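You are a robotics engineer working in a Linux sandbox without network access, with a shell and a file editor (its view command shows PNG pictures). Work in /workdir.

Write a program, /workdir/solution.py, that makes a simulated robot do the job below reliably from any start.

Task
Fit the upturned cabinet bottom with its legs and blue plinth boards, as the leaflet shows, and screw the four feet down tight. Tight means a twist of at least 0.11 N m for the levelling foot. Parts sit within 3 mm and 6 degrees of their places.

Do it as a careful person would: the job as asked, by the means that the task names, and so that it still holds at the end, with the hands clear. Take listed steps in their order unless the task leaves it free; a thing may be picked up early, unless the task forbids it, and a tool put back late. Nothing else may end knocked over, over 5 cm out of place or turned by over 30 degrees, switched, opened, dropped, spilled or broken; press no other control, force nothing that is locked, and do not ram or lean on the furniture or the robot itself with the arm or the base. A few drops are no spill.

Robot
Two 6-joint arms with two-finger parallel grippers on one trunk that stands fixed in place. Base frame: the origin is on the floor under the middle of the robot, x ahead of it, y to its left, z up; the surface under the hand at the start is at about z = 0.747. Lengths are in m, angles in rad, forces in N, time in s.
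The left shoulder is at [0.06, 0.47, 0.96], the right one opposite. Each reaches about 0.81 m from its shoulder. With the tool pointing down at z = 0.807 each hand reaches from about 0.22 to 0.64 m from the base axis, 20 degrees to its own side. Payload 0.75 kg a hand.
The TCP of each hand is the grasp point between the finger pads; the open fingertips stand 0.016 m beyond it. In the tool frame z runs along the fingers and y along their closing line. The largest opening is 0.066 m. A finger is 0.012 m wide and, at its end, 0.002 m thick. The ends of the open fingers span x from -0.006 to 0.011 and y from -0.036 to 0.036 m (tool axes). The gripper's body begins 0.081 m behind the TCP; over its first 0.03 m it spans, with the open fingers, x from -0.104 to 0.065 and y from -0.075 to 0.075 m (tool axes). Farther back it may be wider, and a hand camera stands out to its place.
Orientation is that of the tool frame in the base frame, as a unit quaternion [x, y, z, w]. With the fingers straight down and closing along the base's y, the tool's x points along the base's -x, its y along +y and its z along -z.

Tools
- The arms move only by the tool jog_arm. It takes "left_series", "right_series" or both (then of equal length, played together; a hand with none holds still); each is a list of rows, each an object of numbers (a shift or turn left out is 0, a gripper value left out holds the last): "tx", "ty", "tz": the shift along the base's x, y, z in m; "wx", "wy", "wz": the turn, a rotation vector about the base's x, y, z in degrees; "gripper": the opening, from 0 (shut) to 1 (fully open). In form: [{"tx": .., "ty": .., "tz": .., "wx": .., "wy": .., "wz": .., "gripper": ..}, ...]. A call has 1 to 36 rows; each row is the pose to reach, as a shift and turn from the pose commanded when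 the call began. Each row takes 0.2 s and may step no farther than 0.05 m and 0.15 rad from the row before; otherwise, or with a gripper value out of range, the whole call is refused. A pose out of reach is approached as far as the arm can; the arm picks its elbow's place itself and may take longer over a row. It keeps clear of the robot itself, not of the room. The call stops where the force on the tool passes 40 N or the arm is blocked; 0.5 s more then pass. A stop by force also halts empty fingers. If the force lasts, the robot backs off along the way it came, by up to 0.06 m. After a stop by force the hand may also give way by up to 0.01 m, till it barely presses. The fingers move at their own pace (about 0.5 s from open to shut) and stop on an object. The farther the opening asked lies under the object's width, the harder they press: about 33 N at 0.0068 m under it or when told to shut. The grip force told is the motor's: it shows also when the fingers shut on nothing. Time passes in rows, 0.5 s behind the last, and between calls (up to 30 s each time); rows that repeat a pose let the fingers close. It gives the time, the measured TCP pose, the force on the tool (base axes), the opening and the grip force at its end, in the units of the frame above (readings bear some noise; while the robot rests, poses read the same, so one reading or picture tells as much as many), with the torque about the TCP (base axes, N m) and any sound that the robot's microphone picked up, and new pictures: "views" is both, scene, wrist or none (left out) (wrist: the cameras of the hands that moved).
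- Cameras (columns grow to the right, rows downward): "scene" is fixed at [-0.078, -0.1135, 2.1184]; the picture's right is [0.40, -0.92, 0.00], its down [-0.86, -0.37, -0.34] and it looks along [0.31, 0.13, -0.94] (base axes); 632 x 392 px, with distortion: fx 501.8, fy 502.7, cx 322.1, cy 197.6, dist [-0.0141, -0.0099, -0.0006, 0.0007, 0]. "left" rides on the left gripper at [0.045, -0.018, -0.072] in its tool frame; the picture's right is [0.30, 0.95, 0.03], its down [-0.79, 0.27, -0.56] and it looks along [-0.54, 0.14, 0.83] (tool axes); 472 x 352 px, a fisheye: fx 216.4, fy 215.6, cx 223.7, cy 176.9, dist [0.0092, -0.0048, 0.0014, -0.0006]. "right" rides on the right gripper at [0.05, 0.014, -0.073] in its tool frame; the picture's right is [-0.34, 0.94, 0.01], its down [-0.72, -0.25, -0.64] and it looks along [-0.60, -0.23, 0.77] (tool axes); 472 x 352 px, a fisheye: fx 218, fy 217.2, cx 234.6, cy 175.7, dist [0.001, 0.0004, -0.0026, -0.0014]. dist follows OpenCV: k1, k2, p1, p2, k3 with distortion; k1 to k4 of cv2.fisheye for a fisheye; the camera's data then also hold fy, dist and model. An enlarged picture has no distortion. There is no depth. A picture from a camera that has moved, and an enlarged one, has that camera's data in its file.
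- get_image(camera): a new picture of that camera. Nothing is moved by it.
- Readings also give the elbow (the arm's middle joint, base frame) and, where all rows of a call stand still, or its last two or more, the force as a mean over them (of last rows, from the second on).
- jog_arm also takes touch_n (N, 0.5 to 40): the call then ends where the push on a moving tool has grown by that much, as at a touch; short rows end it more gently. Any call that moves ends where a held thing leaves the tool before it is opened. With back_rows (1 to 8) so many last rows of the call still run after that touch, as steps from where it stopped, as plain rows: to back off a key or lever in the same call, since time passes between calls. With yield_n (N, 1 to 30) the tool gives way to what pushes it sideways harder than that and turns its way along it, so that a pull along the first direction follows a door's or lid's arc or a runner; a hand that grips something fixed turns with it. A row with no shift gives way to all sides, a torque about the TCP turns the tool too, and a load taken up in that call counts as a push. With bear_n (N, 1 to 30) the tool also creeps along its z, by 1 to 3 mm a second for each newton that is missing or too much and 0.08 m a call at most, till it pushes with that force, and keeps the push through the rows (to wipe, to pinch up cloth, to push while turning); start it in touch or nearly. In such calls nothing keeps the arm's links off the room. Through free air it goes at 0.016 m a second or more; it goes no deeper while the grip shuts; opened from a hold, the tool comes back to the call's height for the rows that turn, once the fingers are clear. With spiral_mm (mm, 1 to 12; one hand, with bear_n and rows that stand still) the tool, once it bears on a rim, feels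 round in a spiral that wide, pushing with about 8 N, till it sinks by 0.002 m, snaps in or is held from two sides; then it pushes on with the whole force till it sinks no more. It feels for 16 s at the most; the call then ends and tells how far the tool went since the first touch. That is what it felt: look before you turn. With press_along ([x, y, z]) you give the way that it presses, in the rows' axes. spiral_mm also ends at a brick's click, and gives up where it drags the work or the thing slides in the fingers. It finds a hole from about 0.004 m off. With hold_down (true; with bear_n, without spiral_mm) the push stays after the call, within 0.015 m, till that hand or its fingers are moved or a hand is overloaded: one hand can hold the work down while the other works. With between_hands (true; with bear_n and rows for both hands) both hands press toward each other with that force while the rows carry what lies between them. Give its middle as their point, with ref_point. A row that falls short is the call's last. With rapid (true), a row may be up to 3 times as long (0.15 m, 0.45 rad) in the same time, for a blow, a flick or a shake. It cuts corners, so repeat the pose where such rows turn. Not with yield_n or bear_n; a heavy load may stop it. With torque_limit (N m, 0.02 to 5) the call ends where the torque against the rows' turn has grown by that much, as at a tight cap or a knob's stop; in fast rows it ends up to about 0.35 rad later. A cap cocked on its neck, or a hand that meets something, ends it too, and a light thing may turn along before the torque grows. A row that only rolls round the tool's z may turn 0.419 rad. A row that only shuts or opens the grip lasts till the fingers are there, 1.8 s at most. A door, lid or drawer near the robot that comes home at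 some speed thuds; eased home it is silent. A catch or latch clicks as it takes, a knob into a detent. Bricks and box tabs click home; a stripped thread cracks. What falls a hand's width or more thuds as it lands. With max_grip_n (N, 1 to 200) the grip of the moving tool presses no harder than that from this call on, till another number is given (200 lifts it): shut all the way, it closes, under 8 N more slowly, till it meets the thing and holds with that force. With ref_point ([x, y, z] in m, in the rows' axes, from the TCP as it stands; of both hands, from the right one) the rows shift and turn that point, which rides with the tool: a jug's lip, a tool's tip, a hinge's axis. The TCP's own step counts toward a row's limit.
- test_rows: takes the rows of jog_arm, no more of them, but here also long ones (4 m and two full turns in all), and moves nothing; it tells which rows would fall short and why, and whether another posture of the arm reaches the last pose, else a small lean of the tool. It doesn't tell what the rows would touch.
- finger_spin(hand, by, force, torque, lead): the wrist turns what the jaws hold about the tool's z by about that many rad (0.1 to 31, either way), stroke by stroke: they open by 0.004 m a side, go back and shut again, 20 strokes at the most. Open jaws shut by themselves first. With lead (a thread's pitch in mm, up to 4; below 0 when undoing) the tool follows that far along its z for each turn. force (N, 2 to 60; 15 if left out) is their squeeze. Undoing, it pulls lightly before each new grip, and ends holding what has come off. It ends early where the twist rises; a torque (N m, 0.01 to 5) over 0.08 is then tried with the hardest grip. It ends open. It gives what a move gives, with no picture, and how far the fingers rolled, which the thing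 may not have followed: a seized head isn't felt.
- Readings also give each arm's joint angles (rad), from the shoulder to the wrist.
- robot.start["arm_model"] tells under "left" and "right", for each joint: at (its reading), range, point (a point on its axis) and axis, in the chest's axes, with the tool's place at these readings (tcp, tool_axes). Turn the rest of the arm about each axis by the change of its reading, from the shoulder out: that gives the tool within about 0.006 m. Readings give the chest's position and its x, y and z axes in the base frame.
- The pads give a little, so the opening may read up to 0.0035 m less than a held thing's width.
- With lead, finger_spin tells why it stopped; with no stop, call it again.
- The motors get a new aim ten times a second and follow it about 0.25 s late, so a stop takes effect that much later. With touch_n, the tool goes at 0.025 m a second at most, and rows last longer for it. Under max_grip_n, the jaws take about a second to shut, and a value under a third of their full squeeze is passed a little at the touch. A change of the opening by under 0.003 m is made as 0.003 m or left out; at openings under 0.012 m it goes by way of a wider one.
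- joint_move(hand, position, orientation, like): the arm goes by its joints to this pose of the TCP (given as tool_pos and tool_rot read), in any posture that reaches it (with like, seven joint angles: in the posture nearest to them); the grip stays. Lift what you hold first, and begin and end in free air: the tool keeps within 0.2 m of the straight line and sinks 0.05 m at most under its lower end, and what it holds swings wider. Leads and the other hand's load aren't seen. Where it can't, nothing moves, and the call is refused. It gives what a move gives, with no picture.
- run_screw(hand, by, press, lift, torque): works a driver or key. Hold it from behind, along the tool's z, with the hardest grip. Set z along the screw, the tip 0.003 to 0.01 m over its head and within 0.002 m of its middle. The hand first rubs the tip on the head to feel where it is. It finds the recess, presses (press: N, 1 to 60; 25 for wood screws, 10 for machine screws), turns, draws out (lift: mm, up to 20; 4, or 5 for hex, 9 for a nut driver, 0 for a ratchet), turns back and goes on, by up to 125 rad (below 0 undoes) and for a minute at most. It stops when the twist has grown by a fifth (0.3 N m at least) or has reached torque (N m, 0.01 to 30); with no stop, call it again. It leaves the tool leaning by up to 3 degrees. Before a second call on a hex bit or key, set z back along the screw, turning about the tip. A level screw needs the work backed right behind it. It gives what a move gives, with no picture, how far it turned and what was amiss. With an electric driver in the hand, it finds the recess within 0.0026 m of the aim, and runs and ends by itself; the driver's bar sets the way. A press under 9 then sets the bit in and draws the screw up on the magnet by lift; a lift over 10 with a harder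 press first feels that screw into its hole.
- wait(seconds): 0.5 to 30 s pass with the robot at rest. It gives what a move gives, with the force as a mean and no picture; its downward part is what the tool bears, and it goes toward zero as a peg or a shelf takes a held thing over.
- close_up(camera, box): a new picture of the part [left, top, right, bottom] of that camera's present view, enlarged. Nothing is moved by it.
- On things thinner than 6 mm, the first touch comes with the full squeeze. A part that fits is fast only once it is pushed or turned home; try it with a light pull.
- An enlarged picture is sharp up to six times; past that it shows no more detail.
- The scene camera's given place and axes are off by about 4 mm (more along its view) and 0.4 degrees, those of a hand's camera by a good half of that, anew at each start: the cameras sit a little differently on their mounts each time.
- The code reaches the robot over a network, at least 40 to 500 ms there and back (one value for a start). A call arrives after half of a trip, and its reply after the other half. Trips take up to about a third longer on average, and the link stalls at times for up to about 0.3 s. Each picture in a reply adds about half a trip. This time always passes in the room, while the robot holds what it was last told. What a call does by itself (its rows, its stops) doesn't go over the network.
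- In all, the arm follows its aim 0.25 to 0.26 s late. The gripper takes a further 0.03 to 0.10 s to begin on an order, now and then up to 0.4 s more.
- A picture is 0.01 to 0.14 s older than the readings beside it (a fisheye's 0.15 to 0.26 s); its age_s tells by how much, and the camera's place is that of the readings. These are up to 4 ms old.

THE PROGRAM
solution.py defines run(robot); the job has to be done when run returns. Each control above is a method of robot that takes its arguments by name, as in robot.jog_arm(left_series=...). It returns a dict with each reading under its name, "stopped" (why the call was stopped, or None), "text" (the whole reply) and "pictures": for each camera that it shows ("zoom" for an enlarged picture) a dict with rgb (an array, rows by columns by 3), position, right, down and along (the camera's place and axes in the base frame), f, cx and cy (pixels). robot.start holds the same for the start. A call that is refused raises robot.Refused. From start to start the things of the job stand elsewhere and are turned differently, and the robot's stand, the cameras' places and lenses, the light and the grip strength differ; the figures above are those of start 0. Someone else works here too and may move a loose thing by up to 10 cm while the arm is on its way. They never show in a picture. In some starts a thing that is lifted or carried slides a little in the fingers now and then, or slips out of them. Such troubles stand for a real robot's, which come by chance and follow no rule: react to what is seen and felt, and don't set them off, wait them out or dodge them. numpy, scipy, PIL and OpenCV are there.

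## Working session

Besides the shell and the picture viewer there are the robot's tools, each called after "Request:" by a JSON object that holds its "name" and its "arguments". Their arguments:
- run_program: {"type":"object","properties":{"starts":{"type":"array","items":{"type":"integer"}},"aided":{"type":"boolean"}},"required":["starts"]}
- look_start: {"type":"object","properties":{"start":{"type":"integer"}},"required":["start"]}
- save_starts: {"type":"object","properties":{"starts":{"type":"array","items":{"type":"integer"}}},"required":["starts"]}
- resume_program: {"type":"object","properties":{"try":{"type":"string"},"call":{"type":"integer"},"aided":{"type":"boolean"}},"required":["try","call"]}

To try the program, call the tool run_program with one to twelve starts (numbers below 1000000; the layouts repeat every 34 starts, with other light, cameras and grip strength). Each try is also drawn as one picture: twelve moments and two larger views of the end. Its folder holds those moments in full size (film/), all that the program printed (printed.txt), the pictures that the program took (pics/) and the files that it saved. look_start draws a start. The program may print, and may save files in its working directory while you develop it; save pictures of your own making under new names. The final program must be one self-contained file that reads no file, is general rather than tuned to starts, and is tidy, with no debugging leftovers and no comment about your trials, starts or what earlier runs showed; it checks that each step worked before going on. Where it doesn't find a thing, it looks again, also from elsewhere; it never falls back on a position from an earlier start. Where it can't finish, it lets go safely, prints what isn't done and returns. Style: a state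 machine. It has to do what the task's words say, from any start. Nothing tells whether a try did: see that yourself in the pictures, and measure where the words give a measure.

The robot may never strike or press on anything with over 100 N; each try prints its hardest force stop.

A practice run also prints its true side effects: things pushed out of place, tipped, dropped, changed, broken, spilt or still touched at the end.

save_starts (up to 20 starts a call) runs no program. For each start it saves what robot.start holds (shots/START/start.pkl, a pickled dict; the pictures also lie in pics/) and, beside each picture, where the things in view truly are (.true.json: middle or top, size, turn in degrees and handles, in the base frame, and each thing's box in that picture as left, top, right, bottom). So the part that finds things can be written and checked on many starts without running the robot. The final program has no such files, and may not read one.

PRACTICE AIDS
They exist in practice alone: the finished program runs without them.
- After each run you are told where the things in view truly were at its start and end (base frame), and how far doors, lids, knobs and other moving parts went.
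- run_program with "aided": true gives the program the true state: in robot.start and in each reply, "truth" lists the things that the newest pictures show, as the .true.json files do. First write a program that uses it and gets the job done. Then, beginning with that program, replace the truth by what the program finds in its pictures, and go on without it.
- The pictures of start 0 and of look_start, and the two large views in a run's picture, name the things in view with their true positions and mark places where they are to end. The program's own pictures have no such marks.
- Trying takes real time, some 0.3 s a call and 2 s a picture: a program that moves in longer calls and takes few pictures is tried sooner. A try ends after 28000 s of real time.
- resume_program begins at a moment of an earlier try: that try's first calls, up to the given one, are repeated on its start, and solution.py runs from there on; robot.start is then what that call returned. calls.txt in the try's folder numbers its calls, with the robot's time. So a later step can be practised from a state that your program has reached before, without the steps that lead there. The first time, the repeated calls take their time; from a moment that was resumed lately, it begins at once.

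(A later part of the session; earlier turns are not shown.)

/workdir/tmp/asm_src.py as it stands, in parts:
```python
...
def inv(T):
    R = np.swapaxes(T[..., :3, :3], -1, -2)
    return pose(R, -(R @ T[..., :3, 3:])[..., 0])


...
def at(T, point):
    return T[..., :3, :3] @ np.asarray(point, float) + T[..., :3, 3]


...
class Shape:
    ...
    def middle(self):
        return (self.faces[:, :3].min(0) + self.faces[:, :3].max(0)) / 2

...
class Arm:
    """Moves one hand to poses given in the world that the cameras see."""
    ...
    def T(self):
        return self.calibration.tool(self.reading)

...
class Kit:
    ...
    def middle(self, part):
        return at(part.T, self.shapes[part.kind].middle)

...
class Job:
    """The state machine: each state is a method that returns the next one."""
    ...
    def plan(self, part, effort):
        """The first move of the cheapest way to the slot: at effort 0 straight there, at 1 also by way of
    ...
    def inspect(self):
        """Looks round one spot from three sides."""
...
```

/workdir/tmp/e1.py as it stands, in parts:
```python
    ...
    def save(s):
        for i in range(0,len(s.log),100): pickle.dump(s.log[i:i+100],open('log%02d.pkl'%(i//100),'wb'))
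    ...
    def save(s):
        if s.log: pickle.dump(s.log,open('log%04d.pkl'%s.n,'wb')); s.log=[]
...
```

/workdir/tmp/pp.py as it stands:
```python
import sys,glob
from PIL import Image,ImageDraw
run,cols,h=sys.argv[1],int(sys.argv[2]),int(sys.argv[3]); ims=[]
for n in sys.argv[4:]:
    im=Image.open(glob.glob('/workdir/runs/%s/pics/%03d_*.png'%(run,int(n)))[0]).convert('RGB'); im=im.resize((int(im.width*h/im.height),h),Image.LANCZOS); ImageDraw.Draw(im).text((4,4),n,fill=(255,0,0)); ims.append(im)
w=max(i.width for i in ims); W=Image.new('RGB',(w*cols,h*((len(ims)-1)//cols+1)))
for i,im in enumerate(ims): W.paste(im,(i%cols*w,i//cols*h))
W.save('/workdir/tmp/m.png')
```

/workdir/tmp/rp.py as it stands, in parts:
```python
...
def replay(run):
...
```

View /workdir/tmp/m.png

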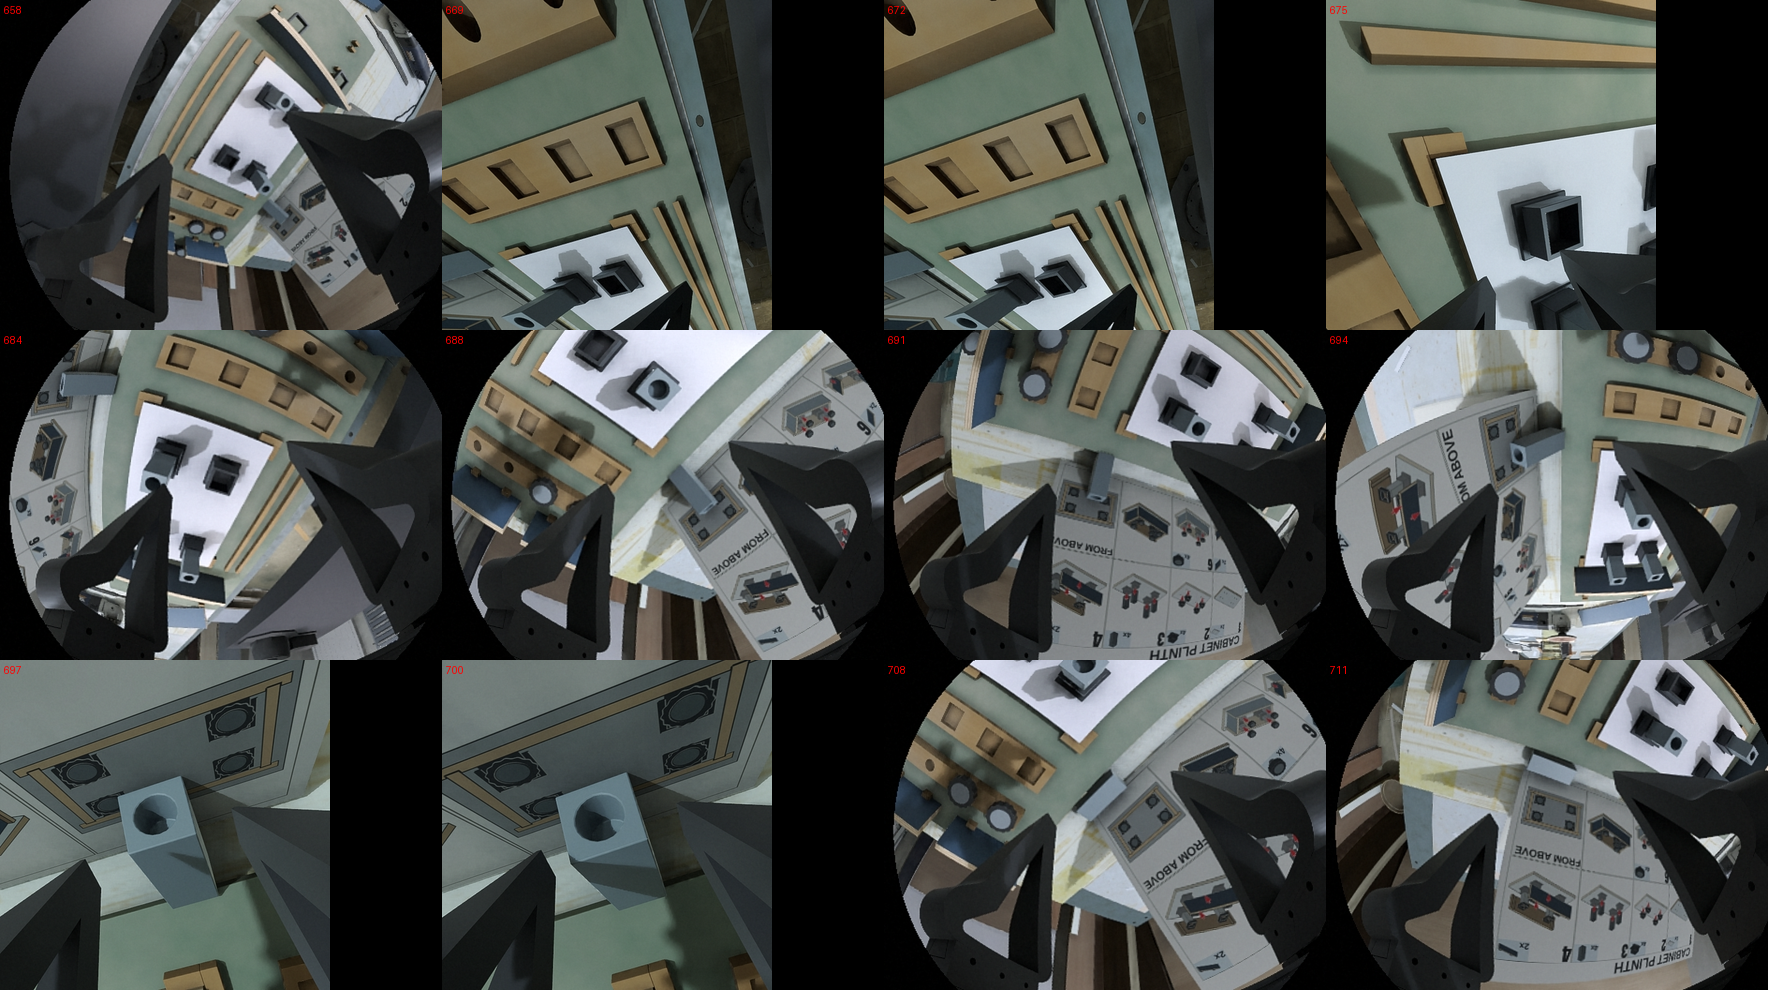

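View /workdir/runs/050_start151/pics/000_scene.png

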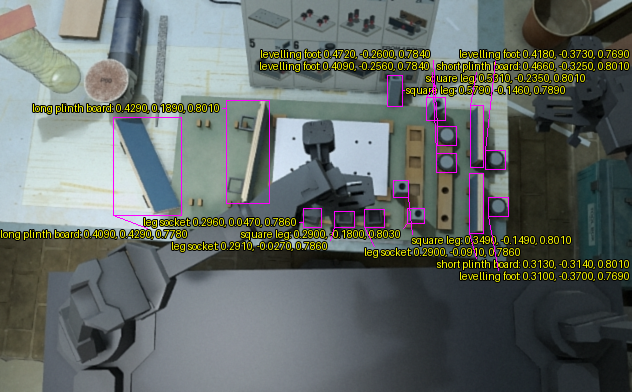

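```bash
cd /workdir; cat off.py | head -60; echo -----; cat tmp/rp.py; echo -----; sed -n 1,110p src/g_find.py; sed -n 120,200p dev.py
```

```text
import sys,os; sys.path.insert(0,'/workdir'); os.chdir('/workdir/tmp')
from dev import *
def openrun(run,ck):
    R,j,name=pickle.load(open('/workdir/runs/%s/ck%d.pkl'%(run,ck),'rb')); return j
_logs={}
def log(run):
    if run not in _logs: _logs[run]={n:(name,k,r) for f in sorted(glob.glob('/workdir/runs/%s/log*.pkl'%run)) for n,name,k,r in pickle.load(open(f,'rb'))}
    return _logs[run]
def views_at(j,run,n):
    L=log(run); ns=[n]
    while L[ns[0]-1][0]!='jog_arm': ns.insert(0,ns[0]-1)
    a=j.arm=j.arms[L[n][1]['camera']]; a._absorb(L[ns[0]-1][2])
    vs=[a._view(list(L[i][2]['pictures'].values())[0]) for i in ns]
    return vs
import re,glob
def cks(run): return sorted(int(re.findall(r'ck(\d+)',f)[0]) for f in glob.glob('/workdir/runs/%s/ck*.pkl'%run))
def at_call(run,n):
    j=openrun(run,max(c for c in cks(run) if c<=n)); return j,views_at(j,run,n)
def oldjob(s):
    """survey of an old run, with the present code"""
    d=sorted(glob.glob('/workdir/runs/01[789]_start%d/job.pkl'%s))[-1]; old=load(d)
    class Fake: start=load('/workdir/shots/%d/start.pkl'%(s%34))
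    j=Job(Fake); j.kit.settle(old.kit.P,old.kit.k); j.views=old.views; j.surveys=9; j.hunts=99; j.sightings=old.sightings
    for k,a in j.arms.items():
        c=old.arms[k].calibration; a.calibration.mount,a.calibration.state,a.calibration.spread=c.mount,c.state,c.spread
    c=d.replace('job','loose2')
    if os.path.exists(c) and not os.environ.get('FRESH'): j.kit.loose,j.kit.obstacles=load(c)
    else: j.kit.obstacles=find_leaflet(j.kit,j.views); j.scan(j.views); pickle.dump((j.kit.loose,j.kit.obstacles),open(c,'wb'))
    for p in j.kit.loose: p.inspected=True
    return j
-----
"""replay of the survey and the reviews of an unlogged run from its pictures"""
import sys; sys.path.insert(0,'/workdir')
from off import *
import json
def replay(run):
    s=int(re.search(r'start(\d+)',run)[1]); d='/workdir/runs/%s/pics/'%run
    fs=sorted(glob.glob(d+'*.png'),key=lambda f:int(os.path.basename(f).split('_')[0]))
    def pic(f):
        p=json.load(open(f.replace('png','json'))); p['rgb']=np.array(Image.open(f).convert('RGB')); return p
    class Fake:
        start=load('/workdir/shots/%d/start.pkl'%s); i=0
        def get_image(self,camera):
            while not fs[self.i].endswith(camera+'.png') or int(os.path.basename(fs[self.i]).split('_')[0])==0: self.i+=1
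            self.i+=1; return dict(pictures={camera:pic(fs[self.i-1])})
        def close_up(self,**k): self.i+=1; return dict(pictures=dict(zoom=pic(fs[self.i-1])))
    R=Fake(); j=Job(R); Job.travel=lambda j,*a:j.arm.calibration.moved(np.ones(6)); Arm.grip=lambda *a:0; scan=Job.scan; Job.scan=lambda *a:0
    j.gauge(); j.seek_panel(); j.survey(); Job.scan=scan
    for sl in j.kit.slots: sl.done=True
    code=''.join(f.split('_')[-1][0] for f in fs)
    return j,R,[(m.start(),os.path.basename(fs[m.start()])) for m in re.finditer('rzzlzzlzz',code)]
def show(j,r):
    kit=j.kit; return ' '.join('%s%s(%.1f,%.1f%s)%s'%(''.join(x[0] for x in s.name.split()[:-1]),s.name.split()[-1][0].upper(),*(kit.misfit(s,f.T)[:3]@kit.P[:3,:3]*1e3)[:2],',y%.1f'%(kit.misfit(s,f.T)[5]/DEG) if s.kind!='foot' else '','' if f.score>.5 else 's%.2f'%f.score)+('G%.1f'%(kit.off_grooves(r,s)*1e3) if s.kind=='short' else '') for s,f in r.items() if s.kind not in('socket','leg'))
if __name__=='__main__':
    j,R,rv=replay(sys.argv[1]); print(j.kit.k)
    for R.i,name in rv: print(name,show(j,j.measure()),flush=True)
-----


# ---------------------------------------------------------------- finding the panel and the parts

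def find_panel(view, shape, level):
    """The panel's pose: a pale rectangle with its holes, sought in the picture as seen from above."""
    pitch, k = 3 * MM, shape.solids.half[0, 0] / DIM['panel_x']
    x, y = np.meshgrid(np.arange(0.05, 0.9, pitch), np.arange(-0.5, 0.7, pitch), indexing='ij')
    ground = np.stack([x, y, np.full_like(x, level)], -1)
    uv = view.project(ground)
    valid = (view.usable(uv) & (view.sample(view.hidden_by(view.fingers).astype(np.float32), uv) == 0)).astype(np.float32)
    top = view.sample(view.tone, uv)
    pale = np.log(np.maximum(1.5 * top.min(-1) - 0.5 * top.max(-1), 0) + 30)
    cells = np.stack(np.meshgrid(*[np.arange(-62, 63) * pitch / k] * 2, indexing='ij'), -1)

    def mean(image, region):
        region = region.astype(np.float32) / region.sum()
        share = cv2.filter2D(valid, -1, region, borderType=cv2.BORDER_CONSTANT)
        return cv2.filter2D(image * valid, -1, region, borderType=cv2.BORDER_CONSTANT) / np.maximum(share, 0.01), share

    yaws = np.arange(0, 180, 3) * DEG
    scores = []
    for yaw in yaws:
        outside = (abs(cells @ rot(yaw * Z)[:2, :2]) - [DIM['panel_x'], DIM['panel_y']]).max(-1)
        inner, shown = mean(pale, outside < -16)
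        scatter = np.sqrt(np.maximum(mean(pale ** 2, outside < -16)[0] - inner ** 2, 0))
        border, share = mean(pale, (outside > 4) & (outside < 24))
        scores.append(np.where(np.minimum(share, shown) > 0.55, (inner - border) / (scatter + 0.1), -1))
    best, which = np.max(scores, 0), np.argmax(scores, 0)
    peaks = np.argwhere(best == cv2.dilate(best, np.ones((15, 15))))
    peaks = peaks[np.argsort(-best[tuple(peaks.T)])[:3]]
    spread = covariance([10 * MM, 10 * MM, 15 * MM], [0.05, 0.05, 0.04])
    fits = [search(shape, pose(rot(yaws[which[i, j]] * Z), ground[i, j]), [view], spread, tries=20000)
            for i, j in peaks if best[i, j] >= best.max() / 2]
    return max(fits, key=lambda fit: fit.score * min(1, fit.count / 200), default=Fit(pose()))


def find_leaflet(kit, views):
    """The leaflet that leans behind the kit board, found by its side edges, with a margin round it."""
    def fit(half):
        sheet = block((-half, -1, 0), (half, 0, 290), ANY, 6)
        sheet.edges = sheet.edges[(sheet.edges[:, 1] > -0.5) & (sheet.edges[:, 5] > 0.5)]
        return search(sheet.scaled(MM), guess, views, spread, tries=8000, keep=4), half + 4
    guess = kit.P @ pose(rot(38.5 * DEG * X), np.array([0, -160, TABLE_Z]) * kit.k * MM)
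    spread = covariance([50 * MM, MM, 0.5 * MM], [0.004, 0.002, 0.003], kit.P[:3, :3])
    best, half = max(map(fit, (200, 207, 214)), key=lambda pair: pair[0].score)
    return Solids.box((-half, -4, 0), (half, 0, 380)).scaled(MM).moved(best.T)


def find_grinder(kit, views):
    """The grinder that lies beside the kit board, found by its disc, and the unseen clutter beyond it."""
    guess = kit.P @ shift((0.5, -0.12, 0.08))
    spread = covariance([40 * MM, 40 * MM, 12 * MM], [0.06, 0.06, 0.001])
    fit = search((circle(50, 0, 60) + patch([9], 0, Z, ANY)).scaled(MM), guess, views, spread, tries=30000)
    body = Solids.box((-56, -56, -110), (56, 56, 8), True) + Solids.box((-45, -300, -110), (45, 0, -15))
    beyond = Solids.box((115, -300, -110), (300, 30, 200))
    return (body + beyond).scaled(MM).moved(pose(guess[:3, :3], fit.T[:3, 3])) if fit.score > 0.3 else Solids()


def bore_shows(kit, T, views, others):
    """Above zero where the views show a bore in the top of a leg with this pose, below where they show none."""
    rings = [outline(share * DIM['bore_r'], 12)[0] + DIM['leg_z'] * Z for share in (0.3, 0.6, 1.3)]
    points, verdict = apply(T, np.vstack(rings) * kit.k * MM), 0.0
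    for view in views:
        sight, uv = view.eye - points.mean(0), view.project(points)
        clear = view.usable(uv) & ~(others + view.fingers).hide(view.eye, points)
        if unit(sight) @ T[:3, 2] > 0.3 and clear.mean() > 0.9:
            tones = view.sample(view.tone, uv).mean(1) + 10
            contrast = np.quantile(abs(np.log(tones[:24] / np.median(tones[24:]))), 0.8)
            verdict += np.clip(contrast - 0.17, -0.1, 0.1) * (sight @ T[:3, 2]) / norm(sight) ** 3
    return verdict


def slide_to_ends(shape, T, views):
    """The pose of a short board between the grooves, moved along its length to where its pale top is seen to end."""
    x, y, z = shape.corners.max(0)
    poses = T @ shift(np.outer(np.arange(-25, 26) * 0.2 * MM, X))
    points = apply(poses, np.array([(end * (x + side * 0.5 * MM), share * y, z)
                                    for side in (-1, 1) for end in (-1, 1) for share in np.linspace(-0.6, 0.6, 5)]))
    contrast = -norm(poses[:, :3, 3] - T[:3, 3]) / 0.02
    for view in [view for view in views if not view.fisheye]:
        uv = view.project(points)
        hidden = view.fingers.hide(view.eye, points.reshape(-1, 3)).reshape(points.shape[:2])
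        clear = (view.usable(uv) & ~hidden).all(0)
        inside, outside = np.split(np.log(view.sample(view.tone, uv).mean(2) + 10), 2, axis=1)
        contrast += (inside - outside) @ clear[:10]
    return poses[contrast.argmax()]


# Brightness, blueness and greenness of each material, as logarithms against the kit board:
# on an upright face, on one that looks up, and their spread.
PAINTS = np.array([[(-0.99, 0.02, -0.050), (-0.48, 0.10, -0.068), (0.38, 0.10, 0.038)],
                   [(-0.26, 0.115, -0.066), (0.18, 0.145, -0.076), (0.26, 0.07, 0.032)],
                   [(-0.64, 0.35, -0.037), (-0.20, 0.46, -0.055), (0.28, 0.15, 0.042)],
                   [(-0.38, -0.22, -0.037), (0.45, -0.135, -0.060), (0.32, 0.10, 0.034)]])
WAYS = all_ways(200)


class Template:
    """What a part shows toward each direction: points on its edges, on its faces and just beside it."""

    def __init__(self, shape):
        self.middle = shape.middle
        self.materials = np.intersect1d(shape.faces[:, 6], range(4)).astype(int)
        solids, rng = shape.solids, np.random.default_rng(0)
        cloud = rng.uniform(shape.points.min(0), shape.points.max(0), (400, 3))
        self.core = cloud[solids.distance(cloud) < 0][:14]
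        grown = solids.grown(2.5 * MM)
        edges, faces, beside = [], [], []
        for way in WAYS:
    j.arm.jog(np.zeros((1,6)))
    return j.enter

def watch(robot,kinds=('leg','long','short','foot','socket')):
    """after each jog: note true changes of the fitted parts"""
    last={}
    def show(a,r,*x,**k):
        tr=robot.get_image(camera=a.side).get('truth') or []; j=G.j; o=[]
        for t in tr:
            kind=KIND.get(t['name'])
            if kind not in kinds: continue
            c=np.array(t['centre']); s=min((s for s in j.kit.slots if s.kind==kind),key=lambda s:norm((at(j.kit.homes(s)[0],j.kit.shapes[kind].middle)-c)[:2]))
            if norm((at(j.kit.homes(s)[0],j.kit.shapes[kind].middle)-c))>0.03: continue
            nm=''.join(w[0] for w in s.name.split()[:-1])+kind[:2].upper()
            v=(*np.rint(c*1e3).astype(int),int(t['yaw']%90) if kind!='foot' else 0,t['tilt'])
            if last.get(nm)!=v: o.append('%s %d,%d,%d y%d t%d'%(nm,*v))
            last[nm]=v
        if o: say('      TRUE #%d'%G.R.n,'; '.join(o))
    wrap_(Arm,'jog',show)

_bs=asm.bore_shows
def bs_(kit,T,views,others):
    v=_bs(kit,T,views,others)
    if G.j is not None and v and T[2,2]<.9: say('     bore %.2f'%v)
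    return v
asm.bore_shows=bs_
def odd(robot,kinds=('socket','leg','long','foot'),**kw):
    """only handles the most awkward part, up to its entering"""
    S={}
    def until(j,name):
        kit=j.kit
        if name=='choose' and not S:
            tr=[t for t in robot.get_image(camera='scene')['truth'] if KIND.get(t['name']) in kinds]
            t=max(tr,key=lambda t:(t['tilt']>12)*(1000-100*kinds.index(KIND[t['name']]))+(KIND[t['name']]==kinds[0])*t['centre'][0]+t['tilt']/100); S['k']=KIND[t['name']]; c=np.array(t['centre'])
            print('odd',S['k'],t['tilt'],f1(c*1e3))
            order=['socket','leg','long','short','foot']
            for p in [p for p in kit.loose if p.kind==S['k'] and norm(kit.middle(p)-c)>0.04]:
                kit.slots.remove([s for s in kit.slots if s.kind==S['k']][0]); kit.shapes['x']=kit.shapes[p.kind]; p.kind='x'
            kit.slots.sort(key=lambda s:s.kind!=S['k'])
            miss=Kit.missing
            def m2(self):
                l=self.loose; self.loose=[p for p in l if p.kind!='x']; r=miss(self); self.loose=l; return r
            Kit.missing=m2
            so=Kit.slot_of; Kit.slot_of=lambda self,p:(p.kind=='x') or so(self,p)
            if S['k'] in('leg','long','foot','socket'):
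                while sum(s.kind==S['k'] for s in kit.slots)>1: kit.slots.remove([s for s in kit.slots if s.kind==S['k']][0])
        if name=='enter':
            print('held',[(t['name'],t['tilt']) for t in G.R.truth if norm(np.array(t['centre'])-at(j.arm.carried,j.shape.middle))<0.03]); return True
    return drive(robot,until=until,**kw)

def fall(robot,kind='short',seed=0,rounds=3,**kw):
    """practice only: lets a board fall, and has the state machine fetch it"""
    S=dict(n=0,drop=True); rng=np.random.default_rng(seed+int(robot.start['left_tool_pos'][0]*1e4))
    def tr(j):
        return '; '.join('%s t%d'%(f1(np.array(t['centre'])*1e3),t['tilt']) for t in robot.get_image(camera='scene')['truth'] if KIND.get(t['name'])==kind)
    carry=Job.carry
    def carry_(j):
        if not S['drop']: return carry(j)
        S['drop']=False; S['n']+=1; S['t']=0; a=j.arm
        a.line(nudge(a.T,np.r_[rng.normal(size=2)*[.008,.008]+[0,.008],0.02,-0.3 if kind=='short' else rng.choice([-.3,.3]),0,0]),0.01); a.grip(0.05); a.line(shift(0.03*Z)@a.T)
        say('    DROPPED',tr(j)); return j.lose(a.T[:3,3])
    carry_.__name__='carry'; Job.carry=carry_
    stow=Job.stow
    def stow_(j):
        print('held',S['n'],tr(j))
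        if S['n']>=rounds: return stow(j)
        S['n']+=1; a=j.arm
        a.line(shift(np.r_[rng.normal()*.008,.012+rng.normal()*.012,-.015])@a.T,0.01); a.grip(0.05); j.withdraw()
        say('    DROPPED',tr(j)); return j.lose(a.T[:3,3])
    stow_.__name__='stow'; Job.stow=stow_
    def until(j,name):
        kit=j.kit
        if name=='choose':
            if 'first' not in S:
                S['first']=1; kit.slots.sort(key=lambda s:s.kind!=kind)
                ps=[p for p in kit.loose if p.kind==kind]; p=ps[rng.integers(2)]; kit.shapes['x']=kit.shapes[kind]; p.kind='x'; kit.slots.remove(kit.slots[0])
                miss=Kit.missing
                def m2(self):
                    l=self.loose; self.loose=[p for p in l if p.kind!='x']; r=miss(self); self.loose=l; return r
                Kit.missing=m2
                so=Kit.slot_of; Kit.slot_of=lambda self,p:(p.kind=='x') or so(self,p)
```

```bash
cd /workdir; cat src/e_arm.py | sed -n 60,272p; grep -n "DIM = " -A14 src/b_shapes.py; grep -n "MAT_Z\b.*=\|TABLE_Z.*=\|^LYING\|^NESTS\|^KIT_BOARD" src/*.py | head
```

```text
    def _read(self, reply):
        return pose(Rotation.from_quat(reply[self.side + '_tool_rot']).as_matrix(), reply[self.side + '_tool_pos'])

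    def _absorb(self, reply):
        before, self.reading = self.reading, self._read(reply)
        self.calibration.moved(self.chain.angles(self.reading) - self.chain.angles(before))
        self.clock, self.width = reply['clock'], reply[self.side + '_gripper_width']
        self.force = np.array(reply[self.side + '_force'])
        self.posture, self.at_rest = [float(angle) for angle in reply[self.side + '_joint angles']], False

    @property
    def T(self):
        return self.calibration.tool(self.reading)

    @property
    def camera(self):
        return self.calibration.camera(self.reading)

    def slack(self, T):
        return self.chain.slack(self.calibration.reading_for(T))

    def _command(self, q, play):
        return self.chain.tool(q + play - self.chain.sag(q))

    def _anchor(self):
        """Takes the place where the arm has come to rest as the one that it was sent to."""
        self.command, self.load = self._command(self.chain.angles(self.reading), self.play), 0.0

    def jog(self, steps, width=None, **options):
        """Plays rows given as steps from the present command, and keeps track of that command."""
        rows = [dict(zip(('tx', 'ty', 'tz', 'wx', 'wy', 'wz'), map(float, np.r_[s[:3], s[3:] / DEG]))) for s in steps]
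        if width is not None:
            rows[0]['gripper'] = float(np.clip(width / FULL_OPEN, 0, 1))
        reply = self.robot.jog_arm(**{self.side + '_series': rows}, **options)
        self._absorb(reply)
        self.command = nudge(self.command, np.asarray(steps[-1], float))
        if reply['stopped']:
            self.other._absorb(reply)
            for arm in (self, self.other):
                arm.play = arm.play / 2
                arm._anchor()
        return reply

    def follow(self, joints, width=None, free=True, **options):
        """Moves through these joint readings, making up for the joints' friction and sag."""
        plays, self.load = [self.play], 0.0
        for change in np.diff(np.r_[[self.chain.angles(self.reading)], joints], axis=0):
            plays.append(np.clip(plays[-1] + 8 * change, -DEAD_BAND, DEAD_BAND))
        path = [self.command]
        for command in self._command(joints, np.array(plays[1:])):
            last, step = path[-1], gap(path[-1], command)
            n = int(np.ceil(max(norm(step[:3]) / 0.048, norm(step[3:]) / 0.145, 0.1)))
            path += [nudge(last, step * i / n) for i in range(1, n + 1)]
        for i in range(1, len(path), 36):
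            reply = self.jog(gap(self.command, np.array(path[i:i + 36])), width, **options)
            if reply['stopped']:
                return reply
        self.play = plays[-1]
        if free and abs(self.force[2]) < 9:
            error = gap(self.chain.tool(joints[-1]), self.reading)
            self.command = nudge(self.command, (0.7 if norm(error[:3]) < 4 * MM else 0.9) * error)
        return reply

    def joints(self, T, spare=4.5 * MM):
        return self.chain.angles(self.calibration.reading_for(T), spare)

    def unlock(self):
        """Brings an elbow or wrist that has passed its straight position back to the posture of the start."""
        if self.posture[3] < STRAIGHT_ELBOW + 0.02 or abs(self.posture[4]) > 2.3 or self.posture[5] < 0:
            T = self.chain.tool(self.chain.angles(shift(0.04 * Z) @ self.reading, 0.025))
            self._absorb(self.robot.joint_move(
                hand=self.side, position=T[:3, 3].tolist(), like=self.first_posture[:6] + [0.0],
                orientation=Rotation.from_matrix(T[:3, :3]).as_quat().tolist()))
            self._anchor()

    def straight(self, T, pace, start=None):
        """The joint readings along a straight line to a pose, at so much a row."""
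        here = self.T if start is None else start
        step = gap(here, T)
        n = int(np.ceil(max(norm(step[:3]) / pace, norm(step[3:]) / min(0.12, 8 * pace), 0.1)))
        return self.joints(nudge(here, np.outer(np.arange(1, n + 1) / n, step)))

    def swing(self, T, riders, level, width=None):
        """Goes to a pose by the joints, keeping these points of the tool over a level on the way."""
        def raised(poses):
            return shift(np.maximum(level - apply(poses, riders)[..., 2].min(-1), 0)[..., None] * Z) @ poses
        self.unlock()
        here = self.T
        a, b = self.joints(raised(here)), self.joints(raised(T))
        n = int(abs(b - a) @ [17, 17, 12, 6, 6, 7] / 1.3) + 1
        across = self.calibration.tool(self.chain.tool(a + np.outer(np.arange(1, n + 1) / n, b - a)))
        return self.follow(np.r_[self.straight(raised(here), 0.02), self.joints(raised(across), 0.012),
                                 self.straight(T, 0.02, raised(T))], width)

    def vantage(self, target, distance, yaw):
        """A pose from which the camera has the target in the part of its picture that the fingers leave free."""
        mount = self.calibration.mount
        outward = rot(heading(target - self.chain.shoulder) * Z) @ -Y
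        R = rot(np.outer(np.arange(0, 61, 5) * DEG, outward)) @ rot(yaw * Z) @ DOWN
        poses = pose(R, target - R @ at(mount, distance * unit(np.array([0, -0.33, 1]))))
        return poses[np.minimum(self.slack(poses), 0.015).argmax()]

    def line(self, T, pace=0.02, width=None, **options):
        return self.follow(self.straight(T, pace), width, **options)

    def poise(self, T, way=-Z, point=(0, 0, 0), within=1.5 * MM, tries=3):
        """Comes to a pose with every joint already turning as it will along the way beyond."""
        q = self.joints(T)
        onward = self.joints(shift(5 * MM * way) @ T) - q
        run_up = onward + np.where(onward < -2e-4, -1, 1) * (0.4 * DEAD_BAND + 0.003)
        for _ in range(tries):
            lead_in = self.straight(self.chain.tool(q - run_up) @ inv(self.chain.tool(q)) @ T, 0.015)[:-1]
            if self.follow(np.r_[lead_in, q - np.outer([1, 1, 0.6, 0.3, 0, 0], run_up)])['stopped']:
                break
            error = gap(self.T, T, at(self.T, point))
            if norm(np.cross(error[:3], way)) < within and abs(error[:3] @ way) < 3 * MM and norm(error[3:]) < 0.7 * DEG:
                break
            if self.force @ way < -12:
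                break

    def descend(self, T, way):
        """Goes along the way to a pose, with a second go if it ends off it; tells whether it got there."""
        for _ in range(2):
            stopped = self.line(T, 0.008, free=False)['stopped']
            short = gap(self.T, T)[:3] @ way
            if stopped or (short > 3 * MM and self.force @ way < -9):
                return False
            self._anchor()
            if abs(short) < 2.5 * MM:
                break
        return short < 5 * MM

    def push(self, T, point, force, step):
        """Goes down toward a pose, pressing harder where it is held up, up to this force.

        Each joint is led by what the force bends it, so that nothing is shoved sideways."""
        levers = self.chain.levers(T, point) @ -Z
        bend = levers * self.chain.SOFTNESS
        stiffness = 1 / (levers @ bend)
        left = (at(self.T, point) - at(T, point))[2]
        for _ in range(40):
            load = self.load
            if load >= force or left < 0:
                break
            stride = min(step, (force - load) / stiffness + MM, left + MM)
            q = self.joints(shift((left - stride / 2) * Z) @ T) + bend * (load + stiffness * stride / 2)
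            if self.follow(np.array([q, q]), free=False)['stopped']:
                break
            before, left = left, (at(self.T, point) - at(T, point))[2]
            self.load = max(0.0, load + stiffness * (stride - before + left))

    def wind(self, poses, point, force, **options):
        """Goes through these poses while bearing down on a point of the tool with this force."""
        bend = np.array([self.chain.levers(T, point) @ -Z for T in poses]) * self.chain.SOFTNESS
        return self.follow(self.joints(poses) + force * bend, free=False, **options)

    def relax(self):
        """Stops pressing, and stays where it is."""
        self.play, self.load = np.zeros(6), 0.0
        step = gap(self.command, self._command(self.chain.angles(self.reading), self.play))
        self.jog(np.outer([0.33, 0.67, 1], step))

    def grip(self, width, **options):
        return self.jog(np.zeros((2, 6)), width, **options)

    @property
    def carried(self):
        """The pose of the part in the hand; held is that pose as the camera sees it."""
        return self.camera @ self.held

    def tool_for(self, T):
        return T @ inv(self.held) @ inv(self.calibration.bracket())

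    def _view(self, picture):
        view = View(picture)
        view.arm = self
        view.reading = self.reading = view.T @ inv(self.told_mount)
        view.shade(finger_solids(self.width).moved(inv(self.calibration.bracket())))
        view.T = self.camera
        return view

    def settle(self):
        """Waits until the arm has stopped swaying, since a picture is older than the readings beside it."""
        for _ in range(4):
            if not self.at_rest:
                before = self.reading
                self._absorb(self.robot.wait(seconds=0.5))
                self.at_rest = norm(gap(before, self.reading)[:3]) < 1.2 * MM

    def look(self):
        self.settle()
        self.lens = self._view(self.robot.get_image(camera=self.side)['pictures'][self.side])
        return self.lens

    def gauge(self):
        """Measures by the fingers how the camera truly sits on the hand; tells whether it saw them."""
        view = self.look()
        view.T, view.riders = self.told_mount, Solids()
        fit = search(finger_wires(self.width), pose(), [view], covariance(2.7 * MM, 0.005), tries=8000)
        if fit.score > 0.72:
            self.calibration.remount(inv(fit.T) @ self.told_mount)
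        return fit.score > 0.72

    def zoom(self, points, margin=12):
        """An enlarged picture that holds these points."""
        self.settle()
        self.lens.T = self.camera
        uv = np.clip(self.lens.project(points), 0, self.lens.size)
        half = np.clip((uv.max(0) - uv.min(0)).max() / 2 + margin, 60, 172)
        middle = np.clip((uv.max(0) + uv.min(0)) / 2, half, self.lens.size - half)
        box = [int(c) for c in np.r_[middle - half, middle + half]]
        return self._view(self.robot.close_up(camera=self.side, box=box)['pictures']['zoom'])
8:DIM = dict(
9-    panel_x=135.15, panel_y=88.2, panel_z=16.0, leg_x=75.0, leg_y=38.15, dowel_x=16.0, hole_r=3.93,
10-    flange_x=22.95, flange_y=19.98, flange_z=3.8, cup=16.8, cup_in=13.46, cup_z=26.0, floor_z=4.0,
11-    dowel_r=3.6, dowel_z=10.0,
12-    leg=12.88, leg_z=69.85, bore_r=8.3,
13-    foot_r=21.03, lobe=0.62, foot_z=11.8, disc_r=14.73, stem_r=7.0, stem_z=14.1,
14-    long_x=126.75, board=5.98, board_z=69.7, groove_x=112.1, groove=6.5, groove_y=2.1,
15-    collar_y=30.08, collar=17.18, collar_in=13.91, collar_low=37.9, collar_high=49.6,
16-    short_x=64.95)
17-LOBES = 14
18-
19-# The turns about its x axis, in degrees, with which a part lies on level ground when it doesn't stand.
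20-LYING = dict(socket=(-98, -30, 30, 98, 180), leg=(90, 180), foot=(45, 90, 180), long=(-44, 90), short=(90,))
21-
22-
src/b_shapes.py:20:LYING = dict(socket=(-98, -30, 30, 98, 180), leg=(90, 180), foot=(45, 90, 180), long=(-44, 90), short=(90,))
src/b_shapes.py:184:MAT_Z, TABLE_Z = -16, -27.5
src/b_shapes.py:185:KIT_BOARD = Solids.box((-380, -140, TABLE_Z), (380, 190, MAT_Z))
src/b_shapes.py:188:NESTS = dict(socket=[(x, 144, -5) for x in range(-120, 121, 15)],
```

Request:
{"name": "save_starts", "arguments": {"starts": [146,151]}}

```text
shots/146: start.pkl, pics/000_scene.true.json, pics/000_right.true.json, pics/000_left.true.json
shots/151: start.pkl, pics/000_scene.true.json, pics/000_right.true.json, pics/000_left.true.json
```

```bash
cd /workdir/tmp; sed -i "s/('G%.1f'%(kit.off_grooves(r,s)\*1e3)/('G%.1f\/%.1f'%tuple(np.array(kit.in_grooves(r,s))*1e3)/" rp.py
cat > t151.py <<'E'
from rp import *
j,R,rv=replay('049_start151'); kit=j.kit
d='/workdir/runs/049_start151/pics/'
fs=sorted(glob.glob(d+'*.png'),key=lambda f:int(os.path.basename(f).split('_')[0])); ns=[int(os.path.basename(f).split('_')[0]) for f in fs]
for i,s in enumerate(kit.slots): s.done=i<7
j.slot=kit.slots[7]
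print(kit.k,f1(kit.P[:3,3]*1e3),len(kit.obstacles.T))
out={}
for first in (688,708):
    kit.loose=[]
    R.i=ns.index(first); j.spot=np.array([.575,-.16,.78]); j.arm=j.arms['right']; Job.use=lambda j,a:setattr(j,'arm',a); Arm.settle=lambda a:0
    j.inspect()
    for p in kit.loose:
        print(first,p.kind,'%.1f'%p.evidence,f1(kit.middle(p)*1e3),f1(at(inv(kit.P),kit.middle(p))*1e3),np.round(p.T[2,:3],2))
        if p.kind=='leg':
            out[first]=p
            for e in (0,1,2):
                m=j.plan(p,e); print('  ',e,m.cost,m.skew)
for a in j.arms.values(): a.robot=None
pickle.dump((j,out),open('t151.pkl','wb'))
E
(time python t151.py) 2>&1 | tail -30 &
(python rp.py 049_start146 2>&1 | tail -16) ; wait
```

```text
Traceback (most recent call last):
  File "/workdir/tmp/t151.py", line 2, in <module>
    j,R,rv=replay('049_start151'); kit=j.kit
           ~~~~~~^^^^^^^^^^^^^^^^
  File "/workdir/tmp/rp.py", line 17, in replay
    j.gauge(); j.seek_panel(); j.survey(); Job.scan=scan
    ~~~~~~~^^
  File "/workdir/tmp/asm_src.py", line 2229, in gauge
    if arm.gauge():
       ~~~~~~~~~^^
  File "/workdir/dev.py", line 34, in g
    r=f(self,*a,**k)
  File "/workdir/tmp/asm_src.py", line 1062, in gauge
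    view = self.look()
  File "/workdir/tmp/asm_src.py", line 1056, in look
    self.settle()
    ~~~~~~~~~~~^^
  File "/workdir/tmp/asm_src.py", line 1052, in settle
    self._absorb(self.robot.wait(seconds=0.5))
                 ^^^^^^^^^^^^^^^
AttributeError: 'Fake' object has no attribute 'wait'

real	0m0.551s
user	0m0.435s
sys	0m0.042s
    j.gauge(); j.seek_panel(); j.survey(); Job.scan=scan
    ~~~~~~~^^
  File "/workdir/tmp/asm_src.py", line 2229, in gauge
    if arm.gauge():
       ~~~~~~~~~^^
  File "/workdir/dev.py", line 34, in g
    r=f(self,*a,**k)
  File "/workdir/tmp/asm_src.py", line 1062, in gauge
    view = self.look()
  File "/workdir/tmp/asm_src.py", line 1056, in look
    self.settle()
    ~~~~~~~~~~~^^
  File "/workdir/tmp/asm_src.py", line 1052, in settle
    self._absorb(self.robot.wait(seconds=0.5))
                 ^^^^^^^^^^^^^^^
AttributeError: 'Fake' object has no attribute 'wait'
```

```bash
cd /workdir/tmp; sed -i "s/Arm.grip=lambda \*a:0;/Arm.grip=Arm.settle=lambda *a:0;/" rp.py
(time python t151.py) 2>&1 | tail -30 > o1.txt &
(python rp.py 049_start146 2>&1 | tail -16) ; wait; cat o1.txt; ls ../runs/049_start146/pics/*.png | sed 's/.*\///' | sort -n | tail -12 | tr '\n' ' '
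```

```text
0.9320520795657419
1540_right.png flB(-0.4,-1.3,y-0.1) nlB(-0.2,-0.8,y-1.0) lsB(-0.1,-2.1,y-0.2)G0.1/3.1 rsB(-0.4,-1.5,y0.2)G0.6/0.3 flF(-0.6,-1.5) frF(0.3,-1.3) nlF(-0.3,-2.7) nrF(-0.3,0.3)
1582_right.png flB(-0.4,-1.4,y-0.1) nlB(-0.1,-0.3,y-0.5) lsB(-0.1,-2.1,y-0.2)G0.1/1.7 rsB(-0.4,-1.6,y0.2)G0.6/0.4 flF(-0.6,-1.6) frF(0.3,-1.4) nlF(0.2,-0.2) nrF(-0.3,0.4)
1645_right.png flB(0.2,-1.3,y0.0) nlB(-0.1,-0.5,y-0.5) lsB(-0.1,-1.6,y0.1)G0.3/2.4 rsB(-0.2,-1.7,y0.5)G0.8/0.4 flF(-0.5,-0.7) frF(0.4,-1.8) nlF(-0.1,-0.3) nrF(-0.3,0.6)
1686_right.png flB(0.3,-1.0,y0.0) nlB(-0.2,-0.4,y-0.6) lsB(0.0,-1.5,y0.1)G0.2/2.6 rsB(-0.1,-1.2,y0.6)G0.7/0.6 flF(-0.3,-0.3) frF(-0.1,-0.9) nlF(0.0,-0.3) nrF(-0.2,0.5)
1729_right.png flB(0.8,-1.0,y-0.1) nlB(0.8,-0.3,y-0.7) lsB(0.5,-1.3,y-0.1)G0.4/2.8 rsB(-0.1,-1.2,y0.8)G1.9/0.4 flF(0.2,-0.3) frF(0.2,-0.5) nlF(0.2,-0.4) nrF(0.1,0.1)
1770_right.png flB(0.7,-1.1,y0.0) nlB(0.2,0.7,y-0.1) lsB(0.4,-1.2,y0.1)G0.3/0.9 rsB(-0.5,-1.6,y1.2)G1.9/0.1 flF(0.2,-0.4) frF(0.3,-1.1) nlF(0.1,-0.1) nrF(0.2,0.6)
0.9471858507106311 [436.7 -7.7 782.0] 4
688 foot 7.1 [472.6 -271.0 781.9] [-258.9 -59.6 -0.1] [0. 0. 1.]
688 foot 6.5 [409.8 -265.1 783.4] [-258.8 3.5 1.4] [0. 0. 1.]
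688 short 3.5 [465.4 -333.7 802.3] [-322.0 -58.1 20.4] [0.   0.01 1.  ]
688 leg 3.4 [582.7 -157.2 787.9] [-135.6 -158.9 5.9] [0.05 0.63 0.78]
   0 6.370479266893957 0.0
   1 6.370479266893957 0.0
   2 6.370479266893957 0.0
688 short 2.7 [489.0 78.7 839.1] [90.9 -44.2 57.1] [ 0.13 -0.36  0.93]
688 foot 2.3 [472.3 -268.6 784.4] [-256.6 -59.1 2.4] [0. 0. 1.]
688 foot 1.5 [403.8 66.9 863.2] [71.4 39.6 81.2] [-0.41  0.06  0.91]
708 foot 9.4 [472.3 -270.3 784.3] [-258.3 -59.2 2.3] [-0.01 -0.01  1.  ]
708 foot 4.7 [409.3 -264.6 784.6] [-258.2 4.0 2.6] [-0. -0.  1.]
708 leg 5.3 [569.8 -185.5 770.2] [-164.9 -148.6 -11.8] [ 1.   -0.05  0.02]
   0 inf 0.0
   1 inf 0.0
   2 inf 0.0
708 foot 2.3 [471.7 -269.1 784.2] [-257.2 -58.6 2.2] [0. 0. 1.]
708 short 2.9 [465.3 -331.4 804.1] [-319.8 -57.8 22.2] [0. 0. 1.]
708 short 2.1 [497.6 104.4 818.5] [117.2 -50.4 36.5] [ 0. -0.  1.]
708 foot 1.9 [473.3 -269.7 787.2] [-257.6 -60.2 5.2] [-0.  0.  1.]

real	1m40.867s
user	1m54.448s
sys	0m1.194s
1751_zoom.png 1762_left.png 1763_zoom.png 1770_right.png 1771_zoom.png 1772_zoom.png 1778_left.png 1779_zoom.png 1780_zoom.png 1783_left.png 1784_zoom.png 1785_zoom.png 
```

```bash
cd /workdir; python tmp/pp.py 049_start146 3 620 1771 1772 1779 1780 1784 1785; cp tmp/m.png tmp/m1.png; python - <<'E'
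from PIL import Image
d='runs/049_start151/pics/'
bs={'708_right':(170,80,290,200),'711_right':(180,60,300,180),'714_right':(150,60,330,240),'691_right':(170,100,290,220)}
W=Image.new('RGB',(1920,480))
for i,(k,b) in enumerate(bs.items()): W.paste(Image.open(d+k+'.png').crop(b).resize((480,480),Image.LANCZOS),(480*i,0))
W.save('tmp/m2.png')
E
```

```text
(no output)
```

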